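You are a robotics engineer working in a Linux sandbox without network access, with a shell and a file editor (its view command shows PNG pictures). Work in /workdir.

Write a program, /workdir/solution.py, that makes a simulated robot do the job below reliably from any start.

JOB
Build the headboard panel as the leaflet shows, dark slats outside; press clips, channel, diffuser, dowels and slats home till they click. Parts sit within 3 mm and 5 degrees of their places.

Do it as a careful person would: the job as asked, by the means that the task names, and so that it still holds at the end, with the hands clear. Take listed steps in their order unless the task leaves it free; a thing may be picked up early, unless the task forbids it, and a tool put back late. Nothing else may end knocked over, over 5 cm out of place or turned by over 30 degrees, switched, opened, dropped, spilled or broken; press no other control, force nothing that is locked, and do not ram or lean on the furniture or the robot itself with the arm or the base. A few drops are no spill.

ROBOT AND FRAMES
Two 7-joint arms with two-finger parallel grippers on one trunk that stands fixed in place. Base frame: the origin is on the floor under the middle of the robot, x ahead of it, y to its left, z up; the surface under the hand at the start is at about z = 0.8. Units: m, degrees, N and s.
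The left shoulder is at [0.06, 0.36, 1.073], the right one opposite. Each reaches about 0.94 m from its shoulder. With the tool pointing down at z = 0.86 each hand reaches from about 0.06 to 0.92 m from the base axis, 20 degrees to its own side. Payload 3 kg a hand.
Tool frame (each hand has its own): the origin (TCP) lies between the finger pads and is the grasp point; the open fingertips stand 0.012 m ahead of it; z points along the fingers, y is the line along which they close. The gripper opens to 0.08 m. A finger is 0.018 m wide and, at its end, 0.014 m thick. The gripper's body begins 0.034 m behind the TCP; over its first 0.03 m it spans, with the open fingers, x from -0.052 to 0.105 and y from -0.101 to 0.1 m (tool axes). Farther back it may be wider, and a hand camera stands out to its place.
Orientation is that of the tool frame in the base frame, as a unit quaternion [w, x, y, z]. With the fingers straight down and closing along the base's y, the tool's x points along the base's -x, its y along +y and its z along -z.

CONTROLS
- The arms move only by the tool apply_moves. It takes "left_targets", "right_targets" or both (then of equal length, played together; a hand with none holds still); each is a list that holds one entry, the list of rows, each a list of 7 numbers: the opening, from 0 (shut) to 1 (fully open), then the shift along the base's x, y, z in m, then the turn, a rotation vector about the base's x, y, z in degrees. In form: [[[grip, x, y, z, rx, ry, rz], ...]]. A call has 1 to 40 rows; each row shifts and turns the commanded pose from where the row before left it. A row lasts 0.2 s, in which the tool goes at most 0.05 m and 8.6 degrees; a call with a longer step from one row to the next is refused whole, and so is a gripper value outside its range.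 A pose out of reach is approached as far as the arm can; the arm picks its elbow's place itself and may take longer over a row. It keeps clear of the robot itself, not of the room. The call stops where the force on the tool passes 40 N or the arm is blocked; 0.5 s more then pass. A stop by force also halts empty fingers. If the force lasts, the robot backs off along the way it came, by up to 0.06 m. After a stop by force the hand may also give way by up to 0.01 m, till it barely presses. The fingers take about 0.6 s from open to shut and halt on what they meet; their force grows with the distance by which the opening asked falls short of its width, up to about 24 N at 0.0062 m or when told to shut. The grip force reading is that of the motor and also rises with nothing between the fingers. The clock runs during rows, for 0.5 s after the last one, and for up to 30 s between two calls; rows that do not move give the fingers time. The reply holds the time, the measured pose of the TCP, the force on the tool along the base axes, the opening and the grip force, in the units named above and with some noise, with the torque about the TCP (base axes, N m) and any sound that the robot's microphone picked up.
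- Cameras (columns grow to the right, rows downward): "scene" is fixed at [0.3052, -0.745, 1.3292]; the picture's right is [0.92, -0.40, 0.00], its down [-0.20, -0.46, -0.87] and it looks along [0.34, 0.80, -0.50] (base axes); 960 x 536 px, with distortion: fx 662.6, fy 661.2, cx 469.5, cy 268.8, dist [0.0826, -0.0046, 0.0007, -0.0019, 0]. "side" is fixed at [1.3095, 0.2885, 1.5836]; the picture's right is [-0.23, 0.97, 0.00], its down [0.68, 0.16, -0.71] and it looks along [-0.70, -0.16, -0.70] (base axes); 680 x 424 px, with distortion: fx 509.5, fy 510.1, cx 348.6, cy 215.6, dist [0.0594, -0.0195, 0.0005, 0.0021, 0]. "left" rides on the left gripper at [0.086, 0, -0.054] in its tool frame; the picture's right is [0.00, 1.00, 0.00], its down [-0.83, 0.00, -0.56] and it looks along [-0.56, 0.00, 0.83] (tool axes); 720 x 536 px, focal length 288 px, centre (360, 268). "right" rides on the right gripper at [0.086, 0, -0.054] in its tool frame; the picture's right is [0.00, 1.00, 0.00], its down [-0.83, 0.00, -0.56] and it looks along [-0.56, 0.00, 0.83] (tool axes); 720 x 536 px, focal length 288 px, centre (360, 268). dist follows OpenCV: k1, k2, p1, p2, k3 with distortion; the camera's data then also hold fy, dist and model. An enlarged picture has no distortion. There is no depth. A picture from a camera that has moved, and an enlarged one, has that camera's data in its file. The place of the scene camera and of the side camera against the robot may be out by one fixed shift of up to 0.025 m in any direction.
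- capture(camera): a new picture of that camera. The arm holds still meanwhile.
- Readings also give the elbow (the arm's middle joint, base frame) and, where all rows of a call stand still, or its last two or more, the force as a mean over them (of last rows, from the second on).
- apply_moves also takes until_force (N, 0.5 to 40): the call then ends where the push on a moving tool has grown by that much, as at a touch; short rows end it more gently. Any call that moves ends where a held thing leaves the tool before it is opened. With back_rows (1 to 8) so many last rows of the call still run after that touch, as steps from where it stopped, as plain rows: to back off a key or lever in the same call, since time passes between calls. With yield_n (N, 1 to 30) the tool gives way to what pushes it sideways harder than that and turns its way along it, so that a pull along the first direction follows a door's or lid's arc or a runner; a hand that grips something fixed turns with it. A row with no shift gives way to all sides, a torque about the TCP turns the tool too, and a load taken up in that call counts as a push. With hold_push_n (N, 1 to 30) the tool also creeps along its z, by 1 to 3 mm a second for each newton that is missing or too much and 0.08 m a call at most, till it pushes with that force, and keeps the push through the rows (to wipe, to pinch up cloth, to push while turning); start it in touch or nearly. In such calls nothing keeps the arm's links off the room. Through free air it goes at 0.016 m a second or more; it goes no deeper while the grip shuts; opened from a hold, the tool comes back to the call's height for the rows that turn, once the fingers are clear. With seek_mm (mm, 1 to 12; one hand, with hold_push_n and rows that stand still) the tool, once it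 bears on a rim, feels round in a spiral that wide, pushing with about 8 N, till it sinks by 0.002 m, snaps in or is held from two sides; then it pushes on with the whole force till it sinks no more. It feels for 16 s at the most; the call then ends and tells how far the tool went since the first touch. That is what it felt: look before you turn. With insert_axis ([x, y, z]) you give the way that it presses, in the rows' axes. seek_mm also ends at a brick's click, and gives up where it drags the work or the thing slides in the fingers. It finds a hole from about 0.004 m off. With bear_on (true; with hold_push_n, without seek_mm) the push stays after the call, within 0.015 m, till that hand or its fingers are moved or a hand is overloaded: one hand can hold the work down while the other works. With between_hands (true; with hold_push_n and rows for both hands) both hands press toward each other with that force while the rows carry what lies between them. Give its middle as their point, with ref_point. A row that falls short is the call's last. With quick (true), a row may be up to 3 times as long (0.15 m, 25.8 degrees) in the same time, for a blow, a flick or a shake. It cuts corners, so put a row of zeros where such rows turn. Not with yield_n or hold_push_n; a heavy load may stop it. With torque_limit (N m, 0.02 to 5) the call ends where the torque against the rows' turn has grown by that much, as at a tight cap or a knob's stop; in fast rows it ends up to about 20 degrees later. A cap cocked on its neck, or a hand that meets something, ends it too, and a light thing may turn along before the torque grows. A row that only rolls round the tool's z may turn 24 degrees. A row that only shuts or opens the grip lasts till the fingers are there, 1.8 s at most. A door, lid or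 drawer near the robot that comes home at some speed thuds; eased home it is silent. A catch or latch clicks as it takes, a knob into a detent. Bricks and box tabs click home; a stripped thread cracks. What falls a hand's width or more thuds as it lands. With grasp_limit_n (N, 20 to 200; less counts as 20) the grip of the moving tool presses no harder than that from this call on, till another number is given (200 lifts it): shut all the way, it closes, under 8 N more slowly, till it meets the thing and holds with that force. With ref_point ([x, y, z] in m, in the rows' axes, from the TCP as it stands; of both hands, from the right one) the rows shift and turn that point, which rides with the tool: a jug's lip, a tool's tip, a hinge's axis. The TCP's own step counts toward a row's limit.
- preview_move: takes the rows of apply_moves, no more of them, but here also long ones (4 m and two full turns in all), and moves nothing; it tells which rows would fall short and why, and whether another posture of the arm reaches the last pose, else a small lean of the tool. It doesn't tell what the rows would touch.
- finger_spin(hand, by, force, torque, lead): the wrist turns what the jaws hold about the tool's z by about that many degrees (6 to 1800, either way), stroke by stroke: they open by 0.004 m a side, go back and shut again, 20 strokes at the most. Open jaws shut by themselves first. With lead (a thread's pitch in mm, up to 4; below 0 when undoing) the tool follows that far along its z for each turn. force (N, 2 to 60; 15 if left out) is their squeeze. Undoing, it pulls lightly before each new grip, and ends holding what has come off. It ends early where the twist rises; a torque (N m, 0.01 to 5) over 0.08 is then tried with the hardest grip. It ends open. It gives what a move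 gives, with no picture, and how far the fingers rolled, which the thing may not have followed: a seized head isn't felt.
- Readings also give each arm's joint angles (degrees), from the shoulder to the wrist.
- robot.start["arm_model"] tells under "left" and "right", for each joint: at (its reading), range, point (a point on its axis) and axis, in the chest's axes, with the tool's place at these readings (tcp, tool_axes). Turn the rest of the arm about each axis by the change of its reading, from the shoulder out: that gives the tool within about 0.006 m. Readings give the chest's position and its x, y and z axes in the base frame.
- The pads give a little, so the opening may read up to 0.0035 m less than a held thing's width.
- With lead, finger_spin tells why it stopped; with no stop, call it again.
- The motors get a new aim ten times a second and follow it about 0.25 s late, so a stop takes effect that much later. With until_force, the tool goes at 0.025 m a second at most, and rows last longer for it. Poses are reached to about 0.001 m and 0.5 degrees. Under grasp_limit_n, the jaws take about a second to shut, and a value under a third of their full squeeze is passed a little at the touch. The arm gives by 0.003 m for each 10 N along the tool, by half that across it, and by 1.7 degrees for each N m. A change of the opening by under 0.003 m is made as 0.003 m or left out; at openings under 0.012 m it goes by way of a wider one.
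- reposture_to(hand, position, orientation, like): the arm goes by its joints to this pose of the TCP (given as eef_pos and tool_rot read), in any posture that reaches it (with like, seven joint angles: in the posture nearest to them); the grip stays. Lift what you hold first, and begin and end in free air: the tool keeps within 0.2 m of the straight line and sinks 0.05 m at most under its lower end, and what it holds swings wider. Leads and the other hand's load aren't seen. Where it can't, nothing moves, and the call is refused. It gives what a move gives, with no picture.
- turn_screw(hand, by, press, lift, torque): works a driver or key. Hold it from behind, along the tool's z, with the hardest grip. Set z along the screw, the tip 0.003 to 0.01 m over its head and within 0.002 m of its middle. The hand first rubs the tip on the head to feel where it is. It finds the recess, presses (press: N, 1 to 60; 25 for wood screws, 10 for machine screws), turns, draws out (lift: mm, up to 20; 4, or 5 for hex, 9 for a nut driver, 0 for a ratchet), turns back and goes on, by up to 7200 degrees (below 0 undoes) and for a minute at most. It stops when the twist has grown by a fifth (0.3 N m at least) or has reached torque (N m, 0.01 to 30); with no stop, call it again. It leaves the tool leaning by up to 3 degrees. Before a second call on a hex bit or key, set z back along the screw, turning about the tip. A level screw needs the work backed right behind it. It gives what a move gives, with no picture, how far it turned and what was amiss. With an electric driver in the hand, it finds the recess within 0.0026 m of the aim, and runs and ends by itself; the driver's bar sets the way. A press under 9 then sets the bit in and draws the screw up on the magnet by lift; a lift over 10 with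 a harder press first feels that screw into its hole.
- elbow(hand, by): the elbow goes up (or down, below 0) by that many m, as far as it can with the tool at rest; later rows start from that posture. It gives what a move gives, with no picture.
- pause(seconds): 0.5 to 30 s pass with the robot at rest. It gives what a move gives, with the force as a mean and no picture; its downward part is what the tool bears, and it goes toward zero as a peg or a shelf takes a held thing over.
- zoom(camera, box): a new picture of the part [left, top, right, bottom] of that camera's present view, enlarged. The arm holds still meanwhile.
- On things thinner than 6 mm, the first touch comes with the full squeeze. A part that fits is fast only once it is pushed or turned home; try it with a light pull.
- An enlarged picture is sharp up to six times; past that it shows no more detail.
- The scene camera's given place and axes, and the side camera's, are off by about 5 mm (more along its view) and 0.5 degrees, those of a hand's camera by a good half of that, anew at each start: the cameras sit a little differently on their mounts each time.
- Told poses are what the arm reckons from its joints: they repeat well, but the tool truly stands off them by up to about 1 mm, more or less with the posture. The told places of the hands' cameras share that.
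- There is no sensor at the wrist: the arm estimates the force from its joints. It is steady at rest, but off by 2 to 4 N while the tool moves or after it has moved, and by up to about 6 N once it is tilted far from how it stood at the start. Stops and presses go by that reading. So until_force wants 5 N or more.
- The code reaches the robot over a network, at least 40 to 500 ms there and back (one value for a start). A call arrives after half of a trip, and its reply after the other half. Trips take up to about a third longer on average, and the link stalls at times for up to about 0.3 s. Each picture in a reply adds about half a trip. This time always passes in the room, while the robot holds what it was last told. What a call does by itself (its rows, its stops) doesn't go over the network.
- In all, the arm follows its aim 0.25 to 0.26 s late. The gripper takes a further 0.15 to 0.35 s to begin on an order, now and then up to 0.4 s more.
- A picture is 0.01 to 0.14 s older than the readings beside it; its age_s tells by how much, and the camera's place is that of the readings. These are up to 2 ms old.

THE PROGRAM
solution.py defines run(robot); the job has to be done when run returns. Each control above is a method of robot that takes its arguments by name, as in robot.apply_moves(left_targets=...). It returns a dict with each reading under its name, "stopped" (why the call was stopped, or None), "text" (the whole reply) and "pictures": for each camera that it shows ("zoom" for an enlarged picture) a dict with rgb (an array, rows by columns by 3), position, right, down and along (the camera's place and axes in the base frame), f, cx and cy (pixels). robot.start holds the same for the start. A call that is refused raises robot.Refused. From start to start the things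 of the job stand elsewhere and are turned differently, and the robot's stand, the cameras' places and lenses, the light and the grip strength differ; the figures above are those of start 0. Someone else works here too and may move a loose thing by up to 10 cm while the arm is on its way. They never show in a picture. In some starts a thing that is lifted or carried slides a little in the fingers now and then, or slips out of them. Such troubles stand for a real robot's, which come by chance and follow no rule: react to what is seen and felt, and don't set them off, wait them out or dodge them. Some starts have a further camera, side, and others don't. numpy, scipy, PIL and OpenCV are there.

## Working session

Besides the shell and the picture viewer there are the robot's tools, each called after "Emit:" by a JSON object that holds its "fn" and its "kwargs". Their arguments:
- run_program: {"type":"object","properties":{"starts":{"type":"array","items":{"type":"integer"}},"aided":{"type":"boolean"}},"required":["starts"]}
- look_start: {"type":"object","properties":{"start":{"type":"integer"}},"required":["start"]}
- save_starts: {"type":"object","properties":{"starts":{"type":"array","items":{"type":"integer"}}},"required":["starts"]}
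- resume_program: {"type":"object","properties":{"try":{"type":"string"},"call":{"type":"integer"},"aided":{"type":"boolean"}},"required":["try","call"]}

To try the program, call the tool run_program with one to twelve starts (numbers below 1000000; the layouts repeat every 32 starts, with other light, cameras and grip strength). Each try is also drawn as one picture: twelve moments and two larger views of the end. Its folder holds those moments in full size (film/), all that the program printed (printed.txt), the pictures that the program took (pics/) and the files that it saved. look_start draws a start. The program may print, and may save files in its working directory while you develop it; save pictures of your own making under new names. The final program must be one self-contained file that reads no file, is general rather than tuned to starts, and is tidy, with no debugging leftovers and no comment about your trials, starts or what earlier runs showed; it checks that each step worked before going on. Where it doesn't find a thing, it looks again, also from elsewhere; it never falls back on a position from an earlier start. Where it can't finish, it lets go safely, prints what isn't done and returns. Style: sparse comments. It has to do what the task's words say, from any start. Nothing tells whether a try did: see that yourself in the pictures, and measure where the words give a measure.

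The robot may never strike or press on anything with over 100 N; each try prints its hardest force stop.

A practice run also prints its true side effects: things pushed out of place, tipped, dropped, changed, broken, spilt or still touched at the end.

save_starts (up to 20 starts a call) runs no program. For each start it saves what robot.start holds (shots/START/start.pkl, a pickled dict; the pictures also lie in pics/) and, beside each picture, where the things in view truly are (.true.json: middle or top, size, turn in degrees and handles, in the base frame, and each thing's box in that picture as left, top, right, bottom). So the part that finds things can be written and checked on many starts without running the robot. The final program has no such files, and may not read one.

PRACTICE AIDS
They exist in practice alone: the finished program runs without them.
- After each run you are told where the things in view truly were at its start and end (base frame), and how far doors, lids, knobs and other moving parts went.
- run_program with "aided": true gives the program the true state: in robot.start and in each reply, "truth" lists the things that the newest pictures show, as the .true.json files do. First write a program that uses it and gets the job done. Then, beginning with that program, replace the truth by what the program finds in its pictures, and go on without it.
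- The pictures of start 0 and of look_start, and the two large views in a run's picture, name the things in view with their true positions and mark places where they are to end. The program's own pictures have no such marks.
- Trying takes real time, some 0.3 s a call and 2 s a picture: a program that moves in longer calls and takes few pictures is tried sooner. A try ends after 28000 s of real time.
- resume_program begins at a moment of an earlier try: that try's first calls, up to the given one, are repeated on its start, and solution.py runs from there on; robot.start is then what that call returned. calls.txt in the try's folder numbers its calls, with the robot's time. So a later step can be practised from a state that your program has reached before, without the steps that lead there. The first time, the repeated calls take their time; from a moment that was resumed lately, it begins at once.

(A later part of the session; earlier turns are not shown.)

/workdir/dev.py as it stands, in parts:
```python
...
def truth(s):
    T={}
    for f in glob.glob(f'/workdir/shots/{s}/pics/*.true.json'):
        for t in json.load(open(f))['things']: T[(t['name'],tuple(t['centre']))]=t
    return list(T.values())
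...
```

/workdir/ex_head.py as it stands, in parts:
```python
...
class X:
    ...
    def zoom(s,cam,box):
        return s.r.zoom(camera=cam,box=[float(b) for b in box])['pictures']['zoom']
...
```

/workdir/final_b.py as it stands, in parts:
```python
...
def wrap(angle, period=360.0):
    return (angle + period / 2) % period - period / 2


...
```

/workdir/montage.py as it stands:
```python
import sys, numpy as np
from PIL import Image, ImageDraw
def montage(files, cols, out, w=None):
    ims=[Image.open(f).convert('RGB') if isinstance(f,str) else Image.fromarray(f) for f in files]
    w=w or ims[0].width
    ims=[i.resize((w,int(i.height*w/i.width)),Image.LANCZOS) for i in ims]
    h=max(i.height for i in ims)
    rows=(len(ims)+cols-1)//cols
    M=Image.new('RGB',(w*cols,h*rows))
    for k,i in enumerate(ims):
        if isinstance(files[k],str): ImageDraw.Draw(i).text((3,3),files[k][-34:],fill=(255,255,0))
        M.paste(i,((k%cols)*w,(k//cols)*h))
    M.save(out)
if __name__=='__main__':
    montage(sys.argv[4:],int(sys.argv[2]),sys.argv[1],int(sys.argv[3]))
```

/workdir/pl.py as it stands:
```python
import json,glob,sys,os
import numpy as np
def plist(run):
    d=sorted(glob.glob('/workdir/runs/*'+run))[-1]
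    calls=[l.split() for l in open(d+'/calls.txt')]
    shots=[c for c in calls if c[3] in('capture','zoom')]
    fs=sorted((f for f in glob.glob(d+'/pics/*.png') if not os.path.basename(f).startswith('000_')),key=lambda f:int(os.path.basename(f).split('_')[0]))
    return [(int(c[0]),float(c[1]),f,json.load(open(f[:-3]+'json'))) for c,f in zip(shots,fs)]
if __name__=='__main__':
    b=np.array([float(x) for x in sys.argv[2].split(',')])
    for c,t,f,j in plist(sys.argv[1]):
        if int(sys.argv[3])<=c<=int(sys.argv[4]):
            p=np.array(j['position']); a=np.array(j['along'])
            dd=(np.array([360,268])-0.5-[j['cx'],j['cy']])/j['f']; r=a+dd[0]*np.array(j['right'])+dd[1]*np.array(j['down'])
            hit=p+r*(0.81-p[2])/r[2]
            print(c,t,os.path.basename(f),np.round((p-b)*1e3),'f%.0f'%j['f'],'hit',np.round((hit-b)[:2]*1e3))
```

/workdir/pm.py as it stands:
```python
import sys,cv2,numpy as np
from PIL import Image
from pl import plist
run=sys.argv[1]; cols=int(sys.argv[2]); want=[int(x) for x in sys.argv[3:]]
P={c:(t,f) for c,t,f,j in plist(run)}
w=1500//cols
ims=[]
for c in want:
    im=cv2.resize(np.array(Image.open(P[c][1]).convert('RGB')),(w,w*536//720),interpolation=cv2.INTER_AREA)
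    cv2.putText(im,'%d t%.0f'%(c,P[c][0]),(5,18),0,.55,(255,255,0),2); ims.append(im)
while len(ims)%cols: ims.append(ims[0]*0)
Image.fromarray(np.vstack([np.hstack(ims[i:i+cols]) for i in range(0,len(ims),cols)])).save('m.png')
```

Emit:
{"fn": "resume_program", "kwargs": {"try": "033_start22", "call": 1, "aided": true}}

```text
start 22: the program ran to its end; ended at 558 s after 36 calls; force stops 0; side effects: none; picture: runs/036_start22/film.png
truly, at the start (base frame, m): oak edge rail middle [0.64, -0.395, 0.82], turned 0.0 degrees; oak edge rail middle [0.685, -0.457, 0.82], turned 7.0 degrees; yellow diode bar middle [0.675, -0.287, 0.813], turned -90.0 degrees; steel channel clip middle [0.507, -0.203, 0.817], turned 155.0 degrees; steel channel clip middle [0.483, -0.345, 0.814], turned 63.0 degrees; aluminium light channel middle [0.675, -0.235, 0.816], turned -90.0 degrees; opal diffuser middle [0.641, -0.327, 0.815], turned 92.0 degrees; slat dowel middle [0.77, 0.418, 0.805], turned -9.0 degrees; slat dowel middle [0.726, 0.402, 0.805], turned -150.0 degrees; slat dowel middle [0.726, 0.449, 0.805], turned 64.0 degrees; slat dowel middle [0.595, 0.439, 0.805], turned 97.0 degrees; slat dowel middle [0.496, 0.163, 0.814], turned -109.0 degrees; slat dowel middle [0.556, 0.231, 0.814], turned -33.0 degrees; slat dowel middle [0.486, -0.07, 0.812], turned -152.0 degrees; slat dowel middle [0.495, -0.024, 0.814], turned -87.0 degrees; pale oak slat middle [0.675, 0.335, 0.818], turned -90.0 degrees
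truly, at the end (base frame, m): oak edge rail middle [0.64, -0.395, 0.82], turned 0.0 degrees; oak edge rail middle [0.685, -0.457, 0.82], turned 7.0 degrees; yellow diode bar middle [0.675, -0.287, 0.813], turned -90.0 degrees; steel channel clip middle [0.507, -0.203, 0.817], turned 155.0 degrees; steel channel clip middle [0.483, -0.345, 0.814], turned 63.0 degrees; aluminium light channel middle [0.675, -0.235, 0.816], turned -90.0 degrees; opal diffuser middle [0.641, -0.327, 0.815], turned 92.0 degrees; slat dowel middle [0.77, 0.418, 0.805], turned -9.0 degrees; slat dowel middle [0.726, 0.402, 0.805], turned -150.0 degrees; slat dowel middle [0.726, 0.449, 0.805], turned 64.0 degrees; slat dowel middle [0.595, 0.439, 0.805], turned 97.0 degrees; slat dowel middle [0.496, 0.163, 0.814], turned -109.0 degrees; slat dowel middle [0.556, 0.231, 0.814], turned -33.0 degrees; slat dowel middle [0.486, -0.07, 0.812], turned -152.0 degrees; slat dowel middle [0.495, -0.024, 0.814], turned -87.0 degrees; pale oak slat middle [0.675, 0.335, 0.818], turned -90.0 degrees
34 [([0.496, 0.163, 0.814], -109.0, 90), ([0.486, -0.07, 0.812], -152.0, 54), ([0.495, -0.024, 0.814], -87.0, 90)]
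64 [([0.496, 0.163, 0.814], -109.0, 90), ([0.486, -0.07, 0.812], -152.0, 54), ([0.495, -0.024, 0.814], -87.0, 90)]
95 [([0.496, 0.163, 0.814], -109.0, 90), ([0.486, -0.07, 0.812], -152.0, 54), ([0.495, -0.024, 0.814], -87.0, 90)]
126 [([0.496, 0.163, 0.814], -109.0, 90), ([0.486, -0.07, 0.812], -152.0, 54), ([0.495, -0.024, 0.814], -87.0, 90)]
157 [([0.496, 0.163, 0.814], -109.0, 90), ([0.486, -0.07, 0.812], -152.0, 54), ([0.495, -0.024, 0.814], -87.0, 90)]
188 [([0.496, 0.163, 0.814], -109.0, 90), ([0.486, -0.07, 0.812], -152.0, 54), ([0.495, -0.024, 0.814], -87.0, 90)]
218 [([0.496, 0.163, 0.814], -109.0, 90), ([0.486, -0.07, 0.812], -152.0, 54), ([0.495, -0.024, 0.814], -87.0, 90)]
249 [([0.496, 0.163, 0.814], -109.0, 90), ([0.486, -0.07, 0.812], -152.0, 54), ([0.495, -0.024, 0.814], -87.0, 90)]
280 [([0.496, 0.163, 0.814], -109.0, 90), ([0.486, -0.07, 0.812], -152.0, 54), ([0.495, -0.024, 0.814], -87.0, 90)]
311 [([0.496, 0.163, 0.814], -109.0, 90), ([0.486, -0.07, 0.812], -152.0, 54), ([0.495, -0.024, 0.814], -87.0, 90)]
342 [([0.496, 0.163, 0.814], -109.0, 90), ([0.486, -0.07, 0.812], -152.0, 54), ([0.495, -0.024, 0.814], -87.0, 90)]
372 [([0.496, 0.163, 0.814], -109.0, 90), ([0.486, -0.07, 0.812], -152.0, 54), ([0.495, -0.024, 0.814], -87.0, 90)]
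403 [([0.496, 0.163, 0.814], -109.0, 90), ([0.486, -0.07, 0.812], -152.0, 54), ([0.495, -0.024, 0.814], -87.0, 90)]
434 [([0.496, 0.163, 0.814], -109.0, 90), ([0.486, -0.07, 0.812], -152.0, 54), ([0.495, -0.024, 0.814], -87.0, 90)]
465 [([0.496, 0.163, 0.814], -109.0, 90), ([0.486, -0.07, 0.812], -152.0, 54), ([0.495, -0.024, 0.814], -87.0, 90)]
496 [([0.496, 0.163, 0.814], -109.0, 90), ([0.486, -0.07, 0.812], -152.0, 54), ([0.495, -0.024, 0.814], -87.0, 90)]
526 [([0.496, 0.163, 0.814], -109.0, 90), ([0.486, -0.07, 0.812], -152.0, 54), ([0.495, -0.024, 0.814], -87.0, 90)]
557 [([0.496, 0.163, 0.814], -109.0, 90), ([0.486, -0.07, 0.812], -152.0, 54), ([0.495, -0.024, 0.814], -87.0, 90)]
```

```bash
cd /workdir; cat > solution.py <<'EOF'
H = "right"
def run(robot):
    def shot():
        r = robot.zoom(camera=H, box=[260, 230, 460, 379])
        T = r["truth"]; T = T["things"] if isinstance(T, dict) else T
        print([(t["centre"], t["yaw"], t.get("tilt")) for t in T if "dowel" in t["name"] and t["centre"][0] < 0.55])
    def move(rows, **k):
        r = robot.apply_moves(**{H + "_targets": [rows]}, **k)
        print(r[H + "_eef_pos"], r[H + "_tool_rot"], r[H + "_gripper_width"], r["stopped"])
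    s = robot.start
    print(s[H + "_eef_pos"], s[H + "_tool_rot"], s[H + "_gripper_width"])
    shot()
    move([[0, 0, 0, 0, 0, 0, 0]] * 4); shot()
    move([[0, 0, 0, 0.0027, 0, 0, 0]] * 6, until_force=9); shot()
    move([[0, 0, 0, 0.02, 0, 0, 0]] * 2 + [[0] * 7] * 3); shot()
EOF
```

```text
(no output)
```

Emit:
{"fn": "resume_program", "kwargs": {"try": "033_start17", "call": 282, "aided": true}}

```text
start 17: the program ran to its end; ended at 531 s after 7 calls; force stops 0; side effects: hb dowel5 is still touched; hb dowel8 is still touched; picture: runs/037_start17/film.png
truly, at the start (base frame, m): oak edge rail middle [0.69, -0.395, 0.82], turned 0.0 degrees; oak edge rail middle [0.651, -0.468, 0.82], turned -6.0 degrees; yellow diode bar middle [0.725, -0.287, 0.813], turned -90.0 degrees; steel channel clip middle [0.617, -0.24, 0.817], turned -140.0 degrees; steel channel clip middle [0.58, -0.283, 0.817], turned -104.0 degrees; aluminium light channel middle [0.755, -0.246, 0.816], turned -84.0 degrees; opal diffuser middle [0.725, -0.339, 0.815], turned -90.0 degrees; slat dowel middle [0.584, 0.437, 0.805], turned -150.0 degrees; slat dowel middle [0.608, 0.375, 0.814], turned 131.0 degrees; slat dowel middle [0.732, 0.403, 0.805], turned -93.0 degrees; slat dowel middle [0.628, 0.425, 0.805], turned 61.0 degrees; slat dowel middle [0.517, 0.171, 0.805], turned -122.0 degrees; slat dowel middle [0.527, 0.226, 0.805], turned -145.0 degrees; slat dowel middle [0.575, 0.145, 0.824], turned -90.0 degrees; slat dowel middle [0.52, 0.156, 0.805], turned -128.0 degrees; pale oak slat middle [0.725, 0.335, 0.818], turned -90.0 degrees
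truly, at the end (base frame, m): oak edge rail middle [0.583, -0.05, 0.838], turned 90.0 degrees; oak edge rail middle [0.798, -0.049, 0.838], turned 90.0 degrees; yellow diode bar middle [0.69, -0.049, 0.837], turned -90.0 degrees; steel channel clip middle [0.635, -0.05, 0.835], turned -90.0 degrees; steel channel clip middle [0.745, -0.05, 0.835], turned -90.0 degrees; aluminium light channel middle [0.69, -0.05, 0.839], turned -90.0 degrees; opal diffuser middle [0.69, -0.05, 0.85], turned -90.0 degrees; slat dowel middle [0.584, 0.437, 0.805], turned -150.0 degrees; slat dowel middle [0.608, 0.375, 0.814], turned 131.0 degrees; slat dowel middle [0.732, 0.403, 0.805], turned -93.0 degrees; slat dowel middle [0.628, 0.425, 0.805], turned 61.0 degrees; slat dowel middle [0.517, 0.166, 0.861], turned -139.0 degrees; slat dowel middle [0.527, 0.226, 0.805], turned -145.0 degrees; slat dowel middle [0.575, 0.145, 0.824], turned -90.0 degrees; slat dowel middle [0.09, 0.028, 0.145], turned 35.0 degrees; pale oak slat middle [0.725, 0.335, 0.818], turned -90.0 degrees
[0.5044, 0.1788, 0.8141] [0.002, 0.4, 0.917, -0.001] 0.0248
[([0.517, 0.171, 0.805], -122.0, 90), ([0.527, 0.226, 0.805], -145.0, 90), ([0.52, 0.156, 0.805], -128.0, 90)]
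[0.5045, 0.1788, 0.8143] [0.002, 0.4, 0.917, -0.001] 0.0088 None
[([0.516, 0.166, 0.805], -139.0, 89), ([0.527, 0.226, 0.805], -145.0, 90), ([0.09, 0.028, 0.145], 35.0, 90)]
[0.5053, 0.1783, 0.83] [0.002, 0.4, 0.917, -0.001] 0.0088 None
[([0.517, 0.166, 0.821], -139.0, 89), ([0.527, 0.226, 0.805], -145.0, 90), ([0.09, 0.028, 0.145], 35.0, 90)]
[0.5056, 0.1783, 0.8701] [0.002, 0.4, 0.917, -0.001] 0.0088 None
[([0.517, 0.166, 0.861], -139.0, 89), ([0.527, 0.226, 0.805], -145.0, 90), ([0.09, 0.028, 0.145], 35.0, 90)]
```

```bash
cd /workdir
sed -i 's/^H = "right"/H = "left"/; s/box=\[260, 230, 460, 379\]/box=[240, 230, 480, 409]/; s/< 0.55/< 0.40/' solution.py; python3 pl.py 033_start16 .54,0,.827 915 917
```

```text
915 1882.1 982_zoom.png [-220.   69.  147.] f1396 hit [-166.   17.]
917 1884.5 984_zoom.png [-257.   30.  112.] f1317 hit [-167.   18.]
```

Emit:
{"fn": "resume_program", "kwargs": {"try": "033_start16", "call": 920, "aided": true}}

```text
start 16: the program ran to its end; ended at 1901 s after 7 calls; force stops 0; side effects: hb dowel7 is still touched; picture: runs/038_start16/film.png
truly, at the start (base frame, m): oak edge rail middle [0.54, -0.345, 0.82], turned 0.0 degrees; oak edge rail middle [0.54, -0.4, 0.82], turned 0.0 degrees; yellow diode bar middle [0.575, -0.237, 0.813], turned -90.0 degrees; steel channel clip middle [0.401, -0.176, 0.817], turned 2.0 degrees; steel channel clip middle [0.409, -0.308, 0.817], turned 113.0 degrees; aluminium light channel middle [0.575, -0.185, 0.816], turned -90.0 degrees; opal diffuser middle [0.575, -0.289, 0.815], turned -90.0 degrees; slat dowel middle [0.419, 0.443, 0.805], turned -113.0 degrees; slat dowel middle [0.424, 0.331, 0.824], turned 72.0 degrees; slat dowel middle [0.453, 0.404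, 0.814], turned 55.0 degrees; slat dowel middle [0.432, 0.475, 0.805], turned -9.0 degrees; slat dowel middle [0.373, 0.324, 0.805], turned 104.0 degrees; slat dowel middle [0.379, 0.093, 0.805], turned 179.0 degrees; slat dowel middle [0.377, 0.013, 0.805], turned 145.0 degrees; slat dowel middle [0.45, 0.198, 0.814], turned -1.0 degrees; pale oak slat middle [0.566, 0.333, 0.818], turned 111.0 degrees
truly, at the end (base frame, m): oak edge rail middle [0.433, 0.001, 0.838], turned 90.0 degrees; oak edge rail middle [0.648, 0.0, 0.838], turned 90.0 degrees; yellow diode bar middle [0.54, 0.001, 0.837], turned -90.0 degrees; steel channel clip middle [0.486, 0.001, 0.835], turned -90.0 degrees; steel channel clip middle [0.596, 0.001, 0.835], turned 90.0 degrees; aluminium light channel middle [0.541, 0.001, 0.839], turned -90.0 degrees; opal diffuser middle [0.541, 0.001, 0.85], turned -90.0 degrees; slat dowel middle [0.481, 0.105, 0.83], turned 16.0 degrees; slat dowel middle [0.601, -0.051, 0.831], turned 58.0 degrees; slat dowel middle [0.602, 0.053, 0.831], turned -15.0 degrees; slat dowel middle [0.481, -0.051, 0.83], turned 3.0 degrees; slat dowel middle [0.481, -0.103, 0.83], turned -106.0 degrees; slat dowel middle [0.601, -0.103, 0.83], turned 17.0 degrees; slat dowel middle [0.37, 0.014, 0.861], turned 86.0 degrees; slat dowel middle [0.481, 0.053, 0.831], turned -15.0 degrees; pale oak slat middle [0.567, 0.333, 0.818], turned 111.0 degrees
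[0.3724, 0.0135, 0.8151] [0.071, 0.045, 0.996, -0.003] 0.0413
[([0.377, 0.013, 0.805], 145.0, 90)]
[0.3725, 0.0135, 0.8153] [0.072, 0.041, 0.997, -0.003] 0.0086 None
[([0.37, 0.014, 0.805], 86.0, 90)]
[0.3722, 0.0133, 0.8318] [0.072, 0.041, 0.997, -0.002] 0.0086 None
[([0.37, 0.013, 0.821], 86.0, 90)]
[0.3721, 0.0138, 0.8714] [0.072, 0.041, 0.997, -0.003] 0.0086 None
[([0.37, 0.014, 0.861], 86.0, 90)]
```

Emit:
{"fn": "save_starts", "kwargs": {"starts": [16,17,18,19,20,21,22,23]}}

```text
shots/16: start.pkl, pics/000_scene.true.json, pics/000_right.true.json, pics/000_left.true.json, pics/000_side.true.json
shots/17: start.pkl, pics/000_scene.true.json, pics/000_right.true.json, pics/000_left.true.json, pics/000_side.true.json
shots/18: start.pkl, pics/000_scene.true.json, pics/000_right.true.json, pics/000_left.true.json, pics/000_side.true.json
shots/19: start.pkl, pics/000_scene.true.json, pics/000_right.true.json, pics/000_left.true.json, pics/000_side.true.json
shots/20: start.pkl, pics/000_scene.true.json, pics/000_right.true.json, pics/000_left.true.json, pics/000_side.true.json
shots/21: start.pkl, pics/000_scene.true.json, pics/000_right.true.json, pics/000_left.true.json, pics/000_side.true.json
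shots/22: start.pkl, pics/000_scene.true.json, pics/000_right.true.json, pics/000_left.true.json, pics/000_side.true.json
shots/23: start.pkl, pics/000_scene.true.json, pics/000_right.true.json, pics/000_left.true.json, pics/000_side.true.json
```

```bash
cd /workdir; cp final_b.py solution.py; cat > brink.py <<'EOF'
from dev import *
def board_of(s):
    T=truth(s); c=[]
    for t in T:
        p=np.array(t['centre'][:2])
        for name,offs in (('rail',((0,-.345),(0,-.4))),('diode',((.035,-.237),)),('light channel',((.035,-.185),)),('diffuser',((.035,-.289),))):
            if name in t['name']:
                for o in offs:
                    b=p-o; r=np.array([.04+round((b[0]-.04)/.05)*.05,round(b[1]/.05)*.05])
                    if abs(b-r).max()<.0015: c.append(tuple(r.round(3)))
    return np.array([*max(set(c),key=c.count),.827])
if __name__=='__main__':
  for s in range(int(sys.argv[1]),int(sys.argv[2])):
    b=board_of(s); out=[]
    for t in truth(s):
        p=(np.array(t['centre'])-b)*1e3
        if 'dowel' in t['name'] and p[0]<-128:
            al=abs(wrap(t['yaw'],180)); gap=-150-(p[0]+15*np.sin(np.radians(al))*np.sin(np.radians(t['tilt']))+5*np.cos(np.radians(al)))
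            out.append('(%.0f %.0f %.0f a%.0f%s gap%.0f)'%(*p,al,'' if t['tilt']>87 else ' TILT%d'%t['tilt'],gap))
        if 'clip' in t['name'] and p[0]<-140: out.append('clip(%.0f %.0f %.0f)'%tuple(p))
    print(s,b[:2],*out)
EOF
python3 brink.py 0 24
```

```text
0 [0.69 0.05] clip(-165 -132 -19) (-133 475 -22 a75 gap-33) (-158 190 -16 a37 gap-4) (-142 251 -13 a14 gap-16) (-164 -34 -22 a16 gap5)
1 [ 0.69 -0.05] clip(-147 -175 -10) (-142 409 -13 a38 gap-21) (-168 320 -22 a35 gap5) (-148 148 -13 a74 gap-18)
2 [0.54 0.  ] clip(-158 -331 -13) (-147 327 -13 a85 gap-18) (-162 364 -22 a12 gap4) (-172 116 -22 a1 gap17)
3 [0.69 0.1 ] clip(-158 -126 -13) (-165 191 -22 a37 gap2) (-167 370 -22 a50 gap2)
4 [ 0.69 -0.1 ] clip(-156 -214 -12) (-146 406 -13 a4 gap-10) (-169 392 -22 a40 gap6) (-165 -16 -22 a35 gap2) (-160 196 -17 a30 TILT68 gap-1) (-162 332 -22 a7 gap5)
5 [ 0.59 -0.05] (-161 298 -22 a11 gap3) (-144 188 -13 a58 gap-21) (-145 158 -13 a85 gap-20) (-172 -82 -22 a64 gap6)
6 [0.69 0.  ] clip(-162 -174 -16) (-151 443 -22 a63 gap-15) (-142 122 -13 a24 gap-19) (-146 76 -13 a56 gap-19) (-165 333 -22 a5 gap9)
7 [ 0.49 -0.05] (-141 484 -22 a10 gap-17) (-155 -21 -15 a24 gap-5)
8 [ 0.64 -0.05] (-166 257 -22 a61 gap0) (-170 232 -22 a65 gap4) (-174 271 -22 a65 gap8) (-158 65 -22 a11 gap0)
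9 [ 0.69 -0.05] clip(-145 -182 -10) (-134 402 -13 a1 gap-21) (-146 206 -13 a38 gap-17) (-171 382 -22 a79 gap5) (-160 241 -22 a6 gap3) (-173 -28 -22 a63 gap7)
10 [0.54 0.1 ] (-169 333 -22 a39 gap6) (-146 26 -13 a73 gap-20) (-140 232 -13 a39 gap-23) (-161 -151 -18 a44 gap-2)
11 [0.49 0.05] (-145 483 -22 a50 gap-20) (-141 349 -13 a21 gap-19) (-148 426 -13 a46 gap-16) (-177 176 -22 a24 gap16) (-138 190 -13 a25 gap-23) (-145 -39 -13 a14 gap-13)
12 [0.54 0.  ] (-145 475 -22 a73 gap-21) (-162 399 -22 a7 gap5) (-141 -93 -13 a5 gap-15) (-172 37 -22 a54 gap7)
13 [0.64 0.05] (-170 408 -22 a32 gap8) (-170 295 -22 a10 gap12) (-143 269 -13 a16 gap-16) (-175 204 -22 a49 gap10) (-141 165 -13 a32 gap-21)
14 [ 0.64 -0.05] (-156 436 -22 a72 gap-10) (-138 103 -13 a15 gap-21) (-160 95 -22 a2 gap4)
15 [0.64 0.05] (-147 367 -13 a24 gap-14) (-168 365 -22 a32 gap6) (-163 141 -22 a8 gap6) (-141 -28 -13 a65 gap-25)
16 [0.54 0.  ] (-167 324 -22 a76 gap1) (-161 93 -22 a1 gap6) (-163 13 -22 a35 gap0)
17 [ 0.69 -0.05] (-173 221 -22 a58 gap8) (-163 276 -22 a35 gap0) (-170 206 -22 a52 gap5)
18 [0.64 0.  ] clip(-149 -214 -10) (-148 364 -13 a32 gap-14) (-144 468 -22 a69 gap-22) (-173 340 -22 a10 gap15) (-162 419 -18 a49 TILT70 gap-2)
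19 [0.69 0.05] clip(-159 -264 -14) (-155 305 -15 a12 gap-3) (-137 228 -13 a23 gap-23) (-146 190 -13 a54 gap-19)
20 [0.64 0.05] (-164 200 -22 a1 gap9) (-162 288 -22 a26 gap1) (-141 -34 -13 a67 gap-25)
21 [ 0.54 -0.05] clip(-157 -263 -13) (-152 442 -22 a42 gap-12) (-141 -37 -13 a50 gap-24) (-164 41 -22 a25 gap3) (-142 258 -13 a35 gap-21)
22 [ 0.64 -0.05] clip(-157 -295 -13) (-144 213 -13 a71 gap-22) (-154 -20 -15 a28 TILT54 gap-6) (-145 26 -13 a87 gap-20)
23 [0.64 0.  ] (-134 357 -13 a6 gap-23) (-141 300 -13 a32 gap-21) (-143 227 -13 a59 gap-22) (-165 155 -22 a43 gap1)
```

```bash
cd /workdir; sed -n '656,672p;700,730p;757,780p;807,820p' runs/033_start16/calls.txt | tr '\n' ';'; python3 pm.py 033_start16 3 656 658 700 702 757 759 807 809 819; grep -h -A12 'plan.*dowel' runs/031*/log.txt | grep -B3 -A8 'held.*dowel \[ *-\?0\.[0-9] .* 1[45]\.' | head -60
```

```text
656 1339.4 s zoom;657 1341.5 s apply_moves;658 1341.7 s zoom;659 1347.5 s apply_moves;660 1351.8 s apply_moves;661 1352.8 s apply_moves;662 1354.7 s apply_moves;663 1356.1 s apply_moves;664 1357.4 s apply_moves;665 1359.2 s apply_moves;666 1360.5 s pause;667 1362.0 s apply_moves;668 1363.3 s pause;669 1365.4 s apply_moves;670 1370.8 s apply_moves;671 1372.3 s apply_moves;672 1376.1 s apply_moves;700 1448.9 s zoom;701 1451.0 s apply_moves;702 1451.2 s zoom;703 1454.0 s apply_moves;704 1457.9 s apply_moves;705 1458.9 s apply_moves;706 1459.8 s apply_moves;707 1460.8 s apply_moves;708 1462.8 s apply_moves;709 1464.7 s apply_moves;710 1465.9 s apply_moves;711 1467.1 s pause;712 1468.8 s apply_moves;713 1470.0 s pause;714 1471.6 s apply_moves;715 1474.2 s apply_moves;716 1475.7 s apply_moves;717 1479.0 s apply_moves;718 1479.3 s capture;719 1481.7 s apply_moves;720 1481.9 s capture;721 1484.2 s apply_moves;722 1484.4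 s capture;723 1487.1 s apply_moves;724 1487.4 s capture;725 1489.8 s apply_moves;726 1490.0 s capture;727 1492.2 s apply_moves;728 1492.5 s capture;729 1495.2 s apply_moves;730 1495.4 s capture;757 1546.8 s zoom;758 1548.9 s apply_moves;759 1549.2 s zoom;760 1555.5 s apply_moves;761 1558.4 s apply_moves;762 1560.2 s apply_moves;763 1562.3 s apply_moves;764 1564.3 s apply_moves;765 1566.8 s apply_moves;766 1568.4 s apply_moves;767 1571.8 s apply_moves;768 1572.0 s capture;769 1574.3 s apply_moves;770 1574.6 s capture;771 1576.9 s apply_moves;772 1577.1 s capture;773 1579.8 s apply_moves;774 1580.0 s capture;775 1582.3 s apply_moves;776 1582.6 s capture;777 1584.8 s apply_moves;778 1585.1 s capture;779 1587.8 s apply_moves;780 1588.0 s capture;807 1658.6 s zoom;808 1660.7 s apply_moves;809 1660.9 s zoom;810 1663.9 s apply_moves;811 1667.8 s apply_moves;812 1668.8 s apply_moves;813 1669.8 s apply_moves;814 1671.7 s apply_moves;815 1673.7 s apply_moves;816 1675.5 s apply_moves;817 1679.0 s apply_moves;818 1679.3 s capture;819 1679.7 s zoom;820 1681.5 s apply_moves; 277 picked right dowel width 8.6 of 10.0 off [-0.2 -0.1  0.8]
 283 held right dowel [-12.3   0.    9.6] -> [-11.7  -0.    9.2] turn [-0.   0.2  0.2] worth 0.73
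 287 offer [ 0.   1.7 -0.5] q 0.96
 302 held left dowel [ 0.4  0.  15. ] -> [ 0.6 -0.1 14.5] turn [ 0.1  0.  -0. ] worth 0.96
 302 board left  [ 1.1 -0.3 -0. ] yaw 0.06 q 0.55
 310    hover [-0.6  1.  15.3] F [ 0.6  0.3 -0.7] w 8.6 snaps 4 
 311    touch [-0.7  0.4  8.1] F [-0.1  0.1 -0.8] w 8.6 snaps 4 stopped in row 6 (left hand): the force on the tool changed 
 312    push 13 [-0.6  0.2  5.6] F [-2.8  0.9 12.6] w 8.6 snaps 4 
 313    push 18 [0.3 0.5 4.2] F [-1.1  0.  16.6] w 8.6 snaps 4 
 319 board left  [0.5 0.5 0.2] yaw 0.01 q 0.58
 319 placed dowel gaps [-0.5 -0.4  5.3 -1.1 -0.4  5.3] worth 0.77 felt False
 322    top [ 0.9 -0.2  3.6] [0.3 1.1 6.1] 4 
--
 337 picked left dowel width 8.6 of 10.0 off [ 0.5  0.3 -0.5]
 343 held left dowel [-11.4  -0.    8.4] -> [-11.   -0.    8.1] turn [ 0.   0.2 -0.1] worth 0.83
 347 offer [ 0.2 -0.3 -0.4] q 0.96
 359 held right dowel [ 0.3 -0.  14.8] -> [ 0.6 -0.  14.6] turn [-0.  -0.1 -0. ] worth 0.91
 359 board right  [-0.4  0.1 -0.4] yaw 0.02 q 0.59
 367    hover [-0.5  0.1 15.9] F [ 1.3 -2.1 -2.2] w 8.6 snaps 5 
 368    touch [-0.4 -0.2  8.6] F [-1.4 -0.9 -1.2] w 8.6 snaps 5 stopped in row 5 (right hand): the force on the tool changed
 369    dither [-0.4  0.1  4.8] F [-3.1 -2.   5.5] w 8.6 snaps 5 
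 370    push 13 [-0.5  0.1  4.7] F [-2.6 -3.  13.7] w 8.6 snaps 5 
 371    push 18 [-0.5 -0.2  4.3] F [ 0.1 -3.4 18.3] w 8.6 snaps 5 
 377 board right  [ 0.7 -0.   0.2] yaw -0.01 q 0.60
 377 placed dowel gaps [-0.7  0.4  4.6 -1.1  0.1  4.7] worth 0.77 felt False
--
 508 picked left dowel width 8.6 of 10.0 off [ 0.3  0.2 -0.7]
 514 held left dowel [-14.    0.    8.2] -> [-13.4  -0.    7.4] turn [ 0.   0.3 -0.2] worth 0.73
 518 offer [-0.1 -0.  -0.5] q 0.95
 529 held right dowel [ 0.3 -0.  15.6] -> [ 0.5  0.  15.4] turn [-0.1 -0.2  0. ] worth 0.96
 529 board right  [-0.3 -0.   0.3] yaw -0.02 q 0.64
 537    hover [ 0.1  0.5 14.5] F [-0.6 -0.2  0.5] w 8.6 snaps 8 
 538    touch [-0.3 -0.1 10.9] F [-0.7 -2.4  0.5] w 8.6 snaps 8 stopped in row 4 (right hand): the force on the tool changed
 539    dither [-0.4  0.4  5.7] F [-1.9 -3.6  4.4] w 8.6 snaps 8 
 540    push 13 [-0.3  0.4  4.6] F [-2.9 -4.2 14.2] w 8.6 snaps 8 
 541    push 18 [0.1 0.5 2.6] F [-2.5 -3.8 15. ] w 8.6 snaps 8 
 547 board right  [0.  0.3 0.2] yaw 0.02 q 0.67
 547 placed dowel gaps [ 1.2  0.   1.8  0.7 -0.2  1.8] worth 0.77 felt False
--
 569 picked left dowel width 8.6 of 10.0 off [0.1 0.  0.3]
 575 held left dowel [-14.   -0.    9.3] -> [-14.4   0.    8.9] turn [-0.   1.  -0.3] worth 0.71
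 579 offer [ 0.3  0.1 -0.3] q 0.94
 591 held right dowel [-0.3  0.  14.9] -> [-0.2  0.  17.2] turn [-0.1 -0.1 -0. ] worth 0.96
 591 board right  [0.1 0.  0.1] yaw 0.06 q 0.65
 594    hover [-0.1 -0.1 15.2] F [ 0.2 -1.7 -0.3] w 8.6 snaps 9 
 595    touch [ 0.1 -0.5 11.7] F [-0.5  0.2 -0.9] w 8.6 snaps 9 stopped in row 5 (right hand): the force on the tool changed
 596    dither [0.2 0.1 5.9] F [-2.7 -1.6  6.2] w 8.6 snaps 9 
 597    push 13 [0.1 0.  5.7] F [-1.6 -0.7 13.4] w 8.6 snaps 9 
 598    push 18 [ 0.1 -0.2  2.3] F [ 0.3 -0.3 15.2] w 8.6 snaps 10 
 604 board right  [ 0.1 -0.1 -0.1] yaw 0.05 q 0.69
 604 placed dowel gaps [ 0.1 -0.   1.6 -0.1  0.1  1.6] worth 0.75 felt True
--
 629 picked left dowel width 8.6 of 10.0 off [-0.2  0.3  0. ]
 635 held left dowel [-11.6  -0.    9. ] -> [-11.2  -0.    8.5] turn [-0.   0.3 -0. ] worth 0.83
 639 offer [ 0.5  0.1 -0.4] q 0.93
 651 held right dowel [ 0.3  0.  15.4] -> [ 0.5  0.  15.4] turn [-0.1 -0.2 -0. ] worth 0.97
 651 board right  [-0.1 -0.2 -0.1] yaw -0.04 q 0.66
 657    hover [-0.2 -0.2 15. ] F [ 1.3 -1.5 -1.3] w 8.6 snaps 10 
 658    touch [-0.1 -0.2 11.2] F [ 0.3 -1.   1.7] w 8.6 snaps 10 stopped in row 4 (right hand): the force on the tool changed
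 659    dither [-0.4  0.2  5.3] F [-0.4 -2.5  8. ] w 8.6 snaps 10 
```

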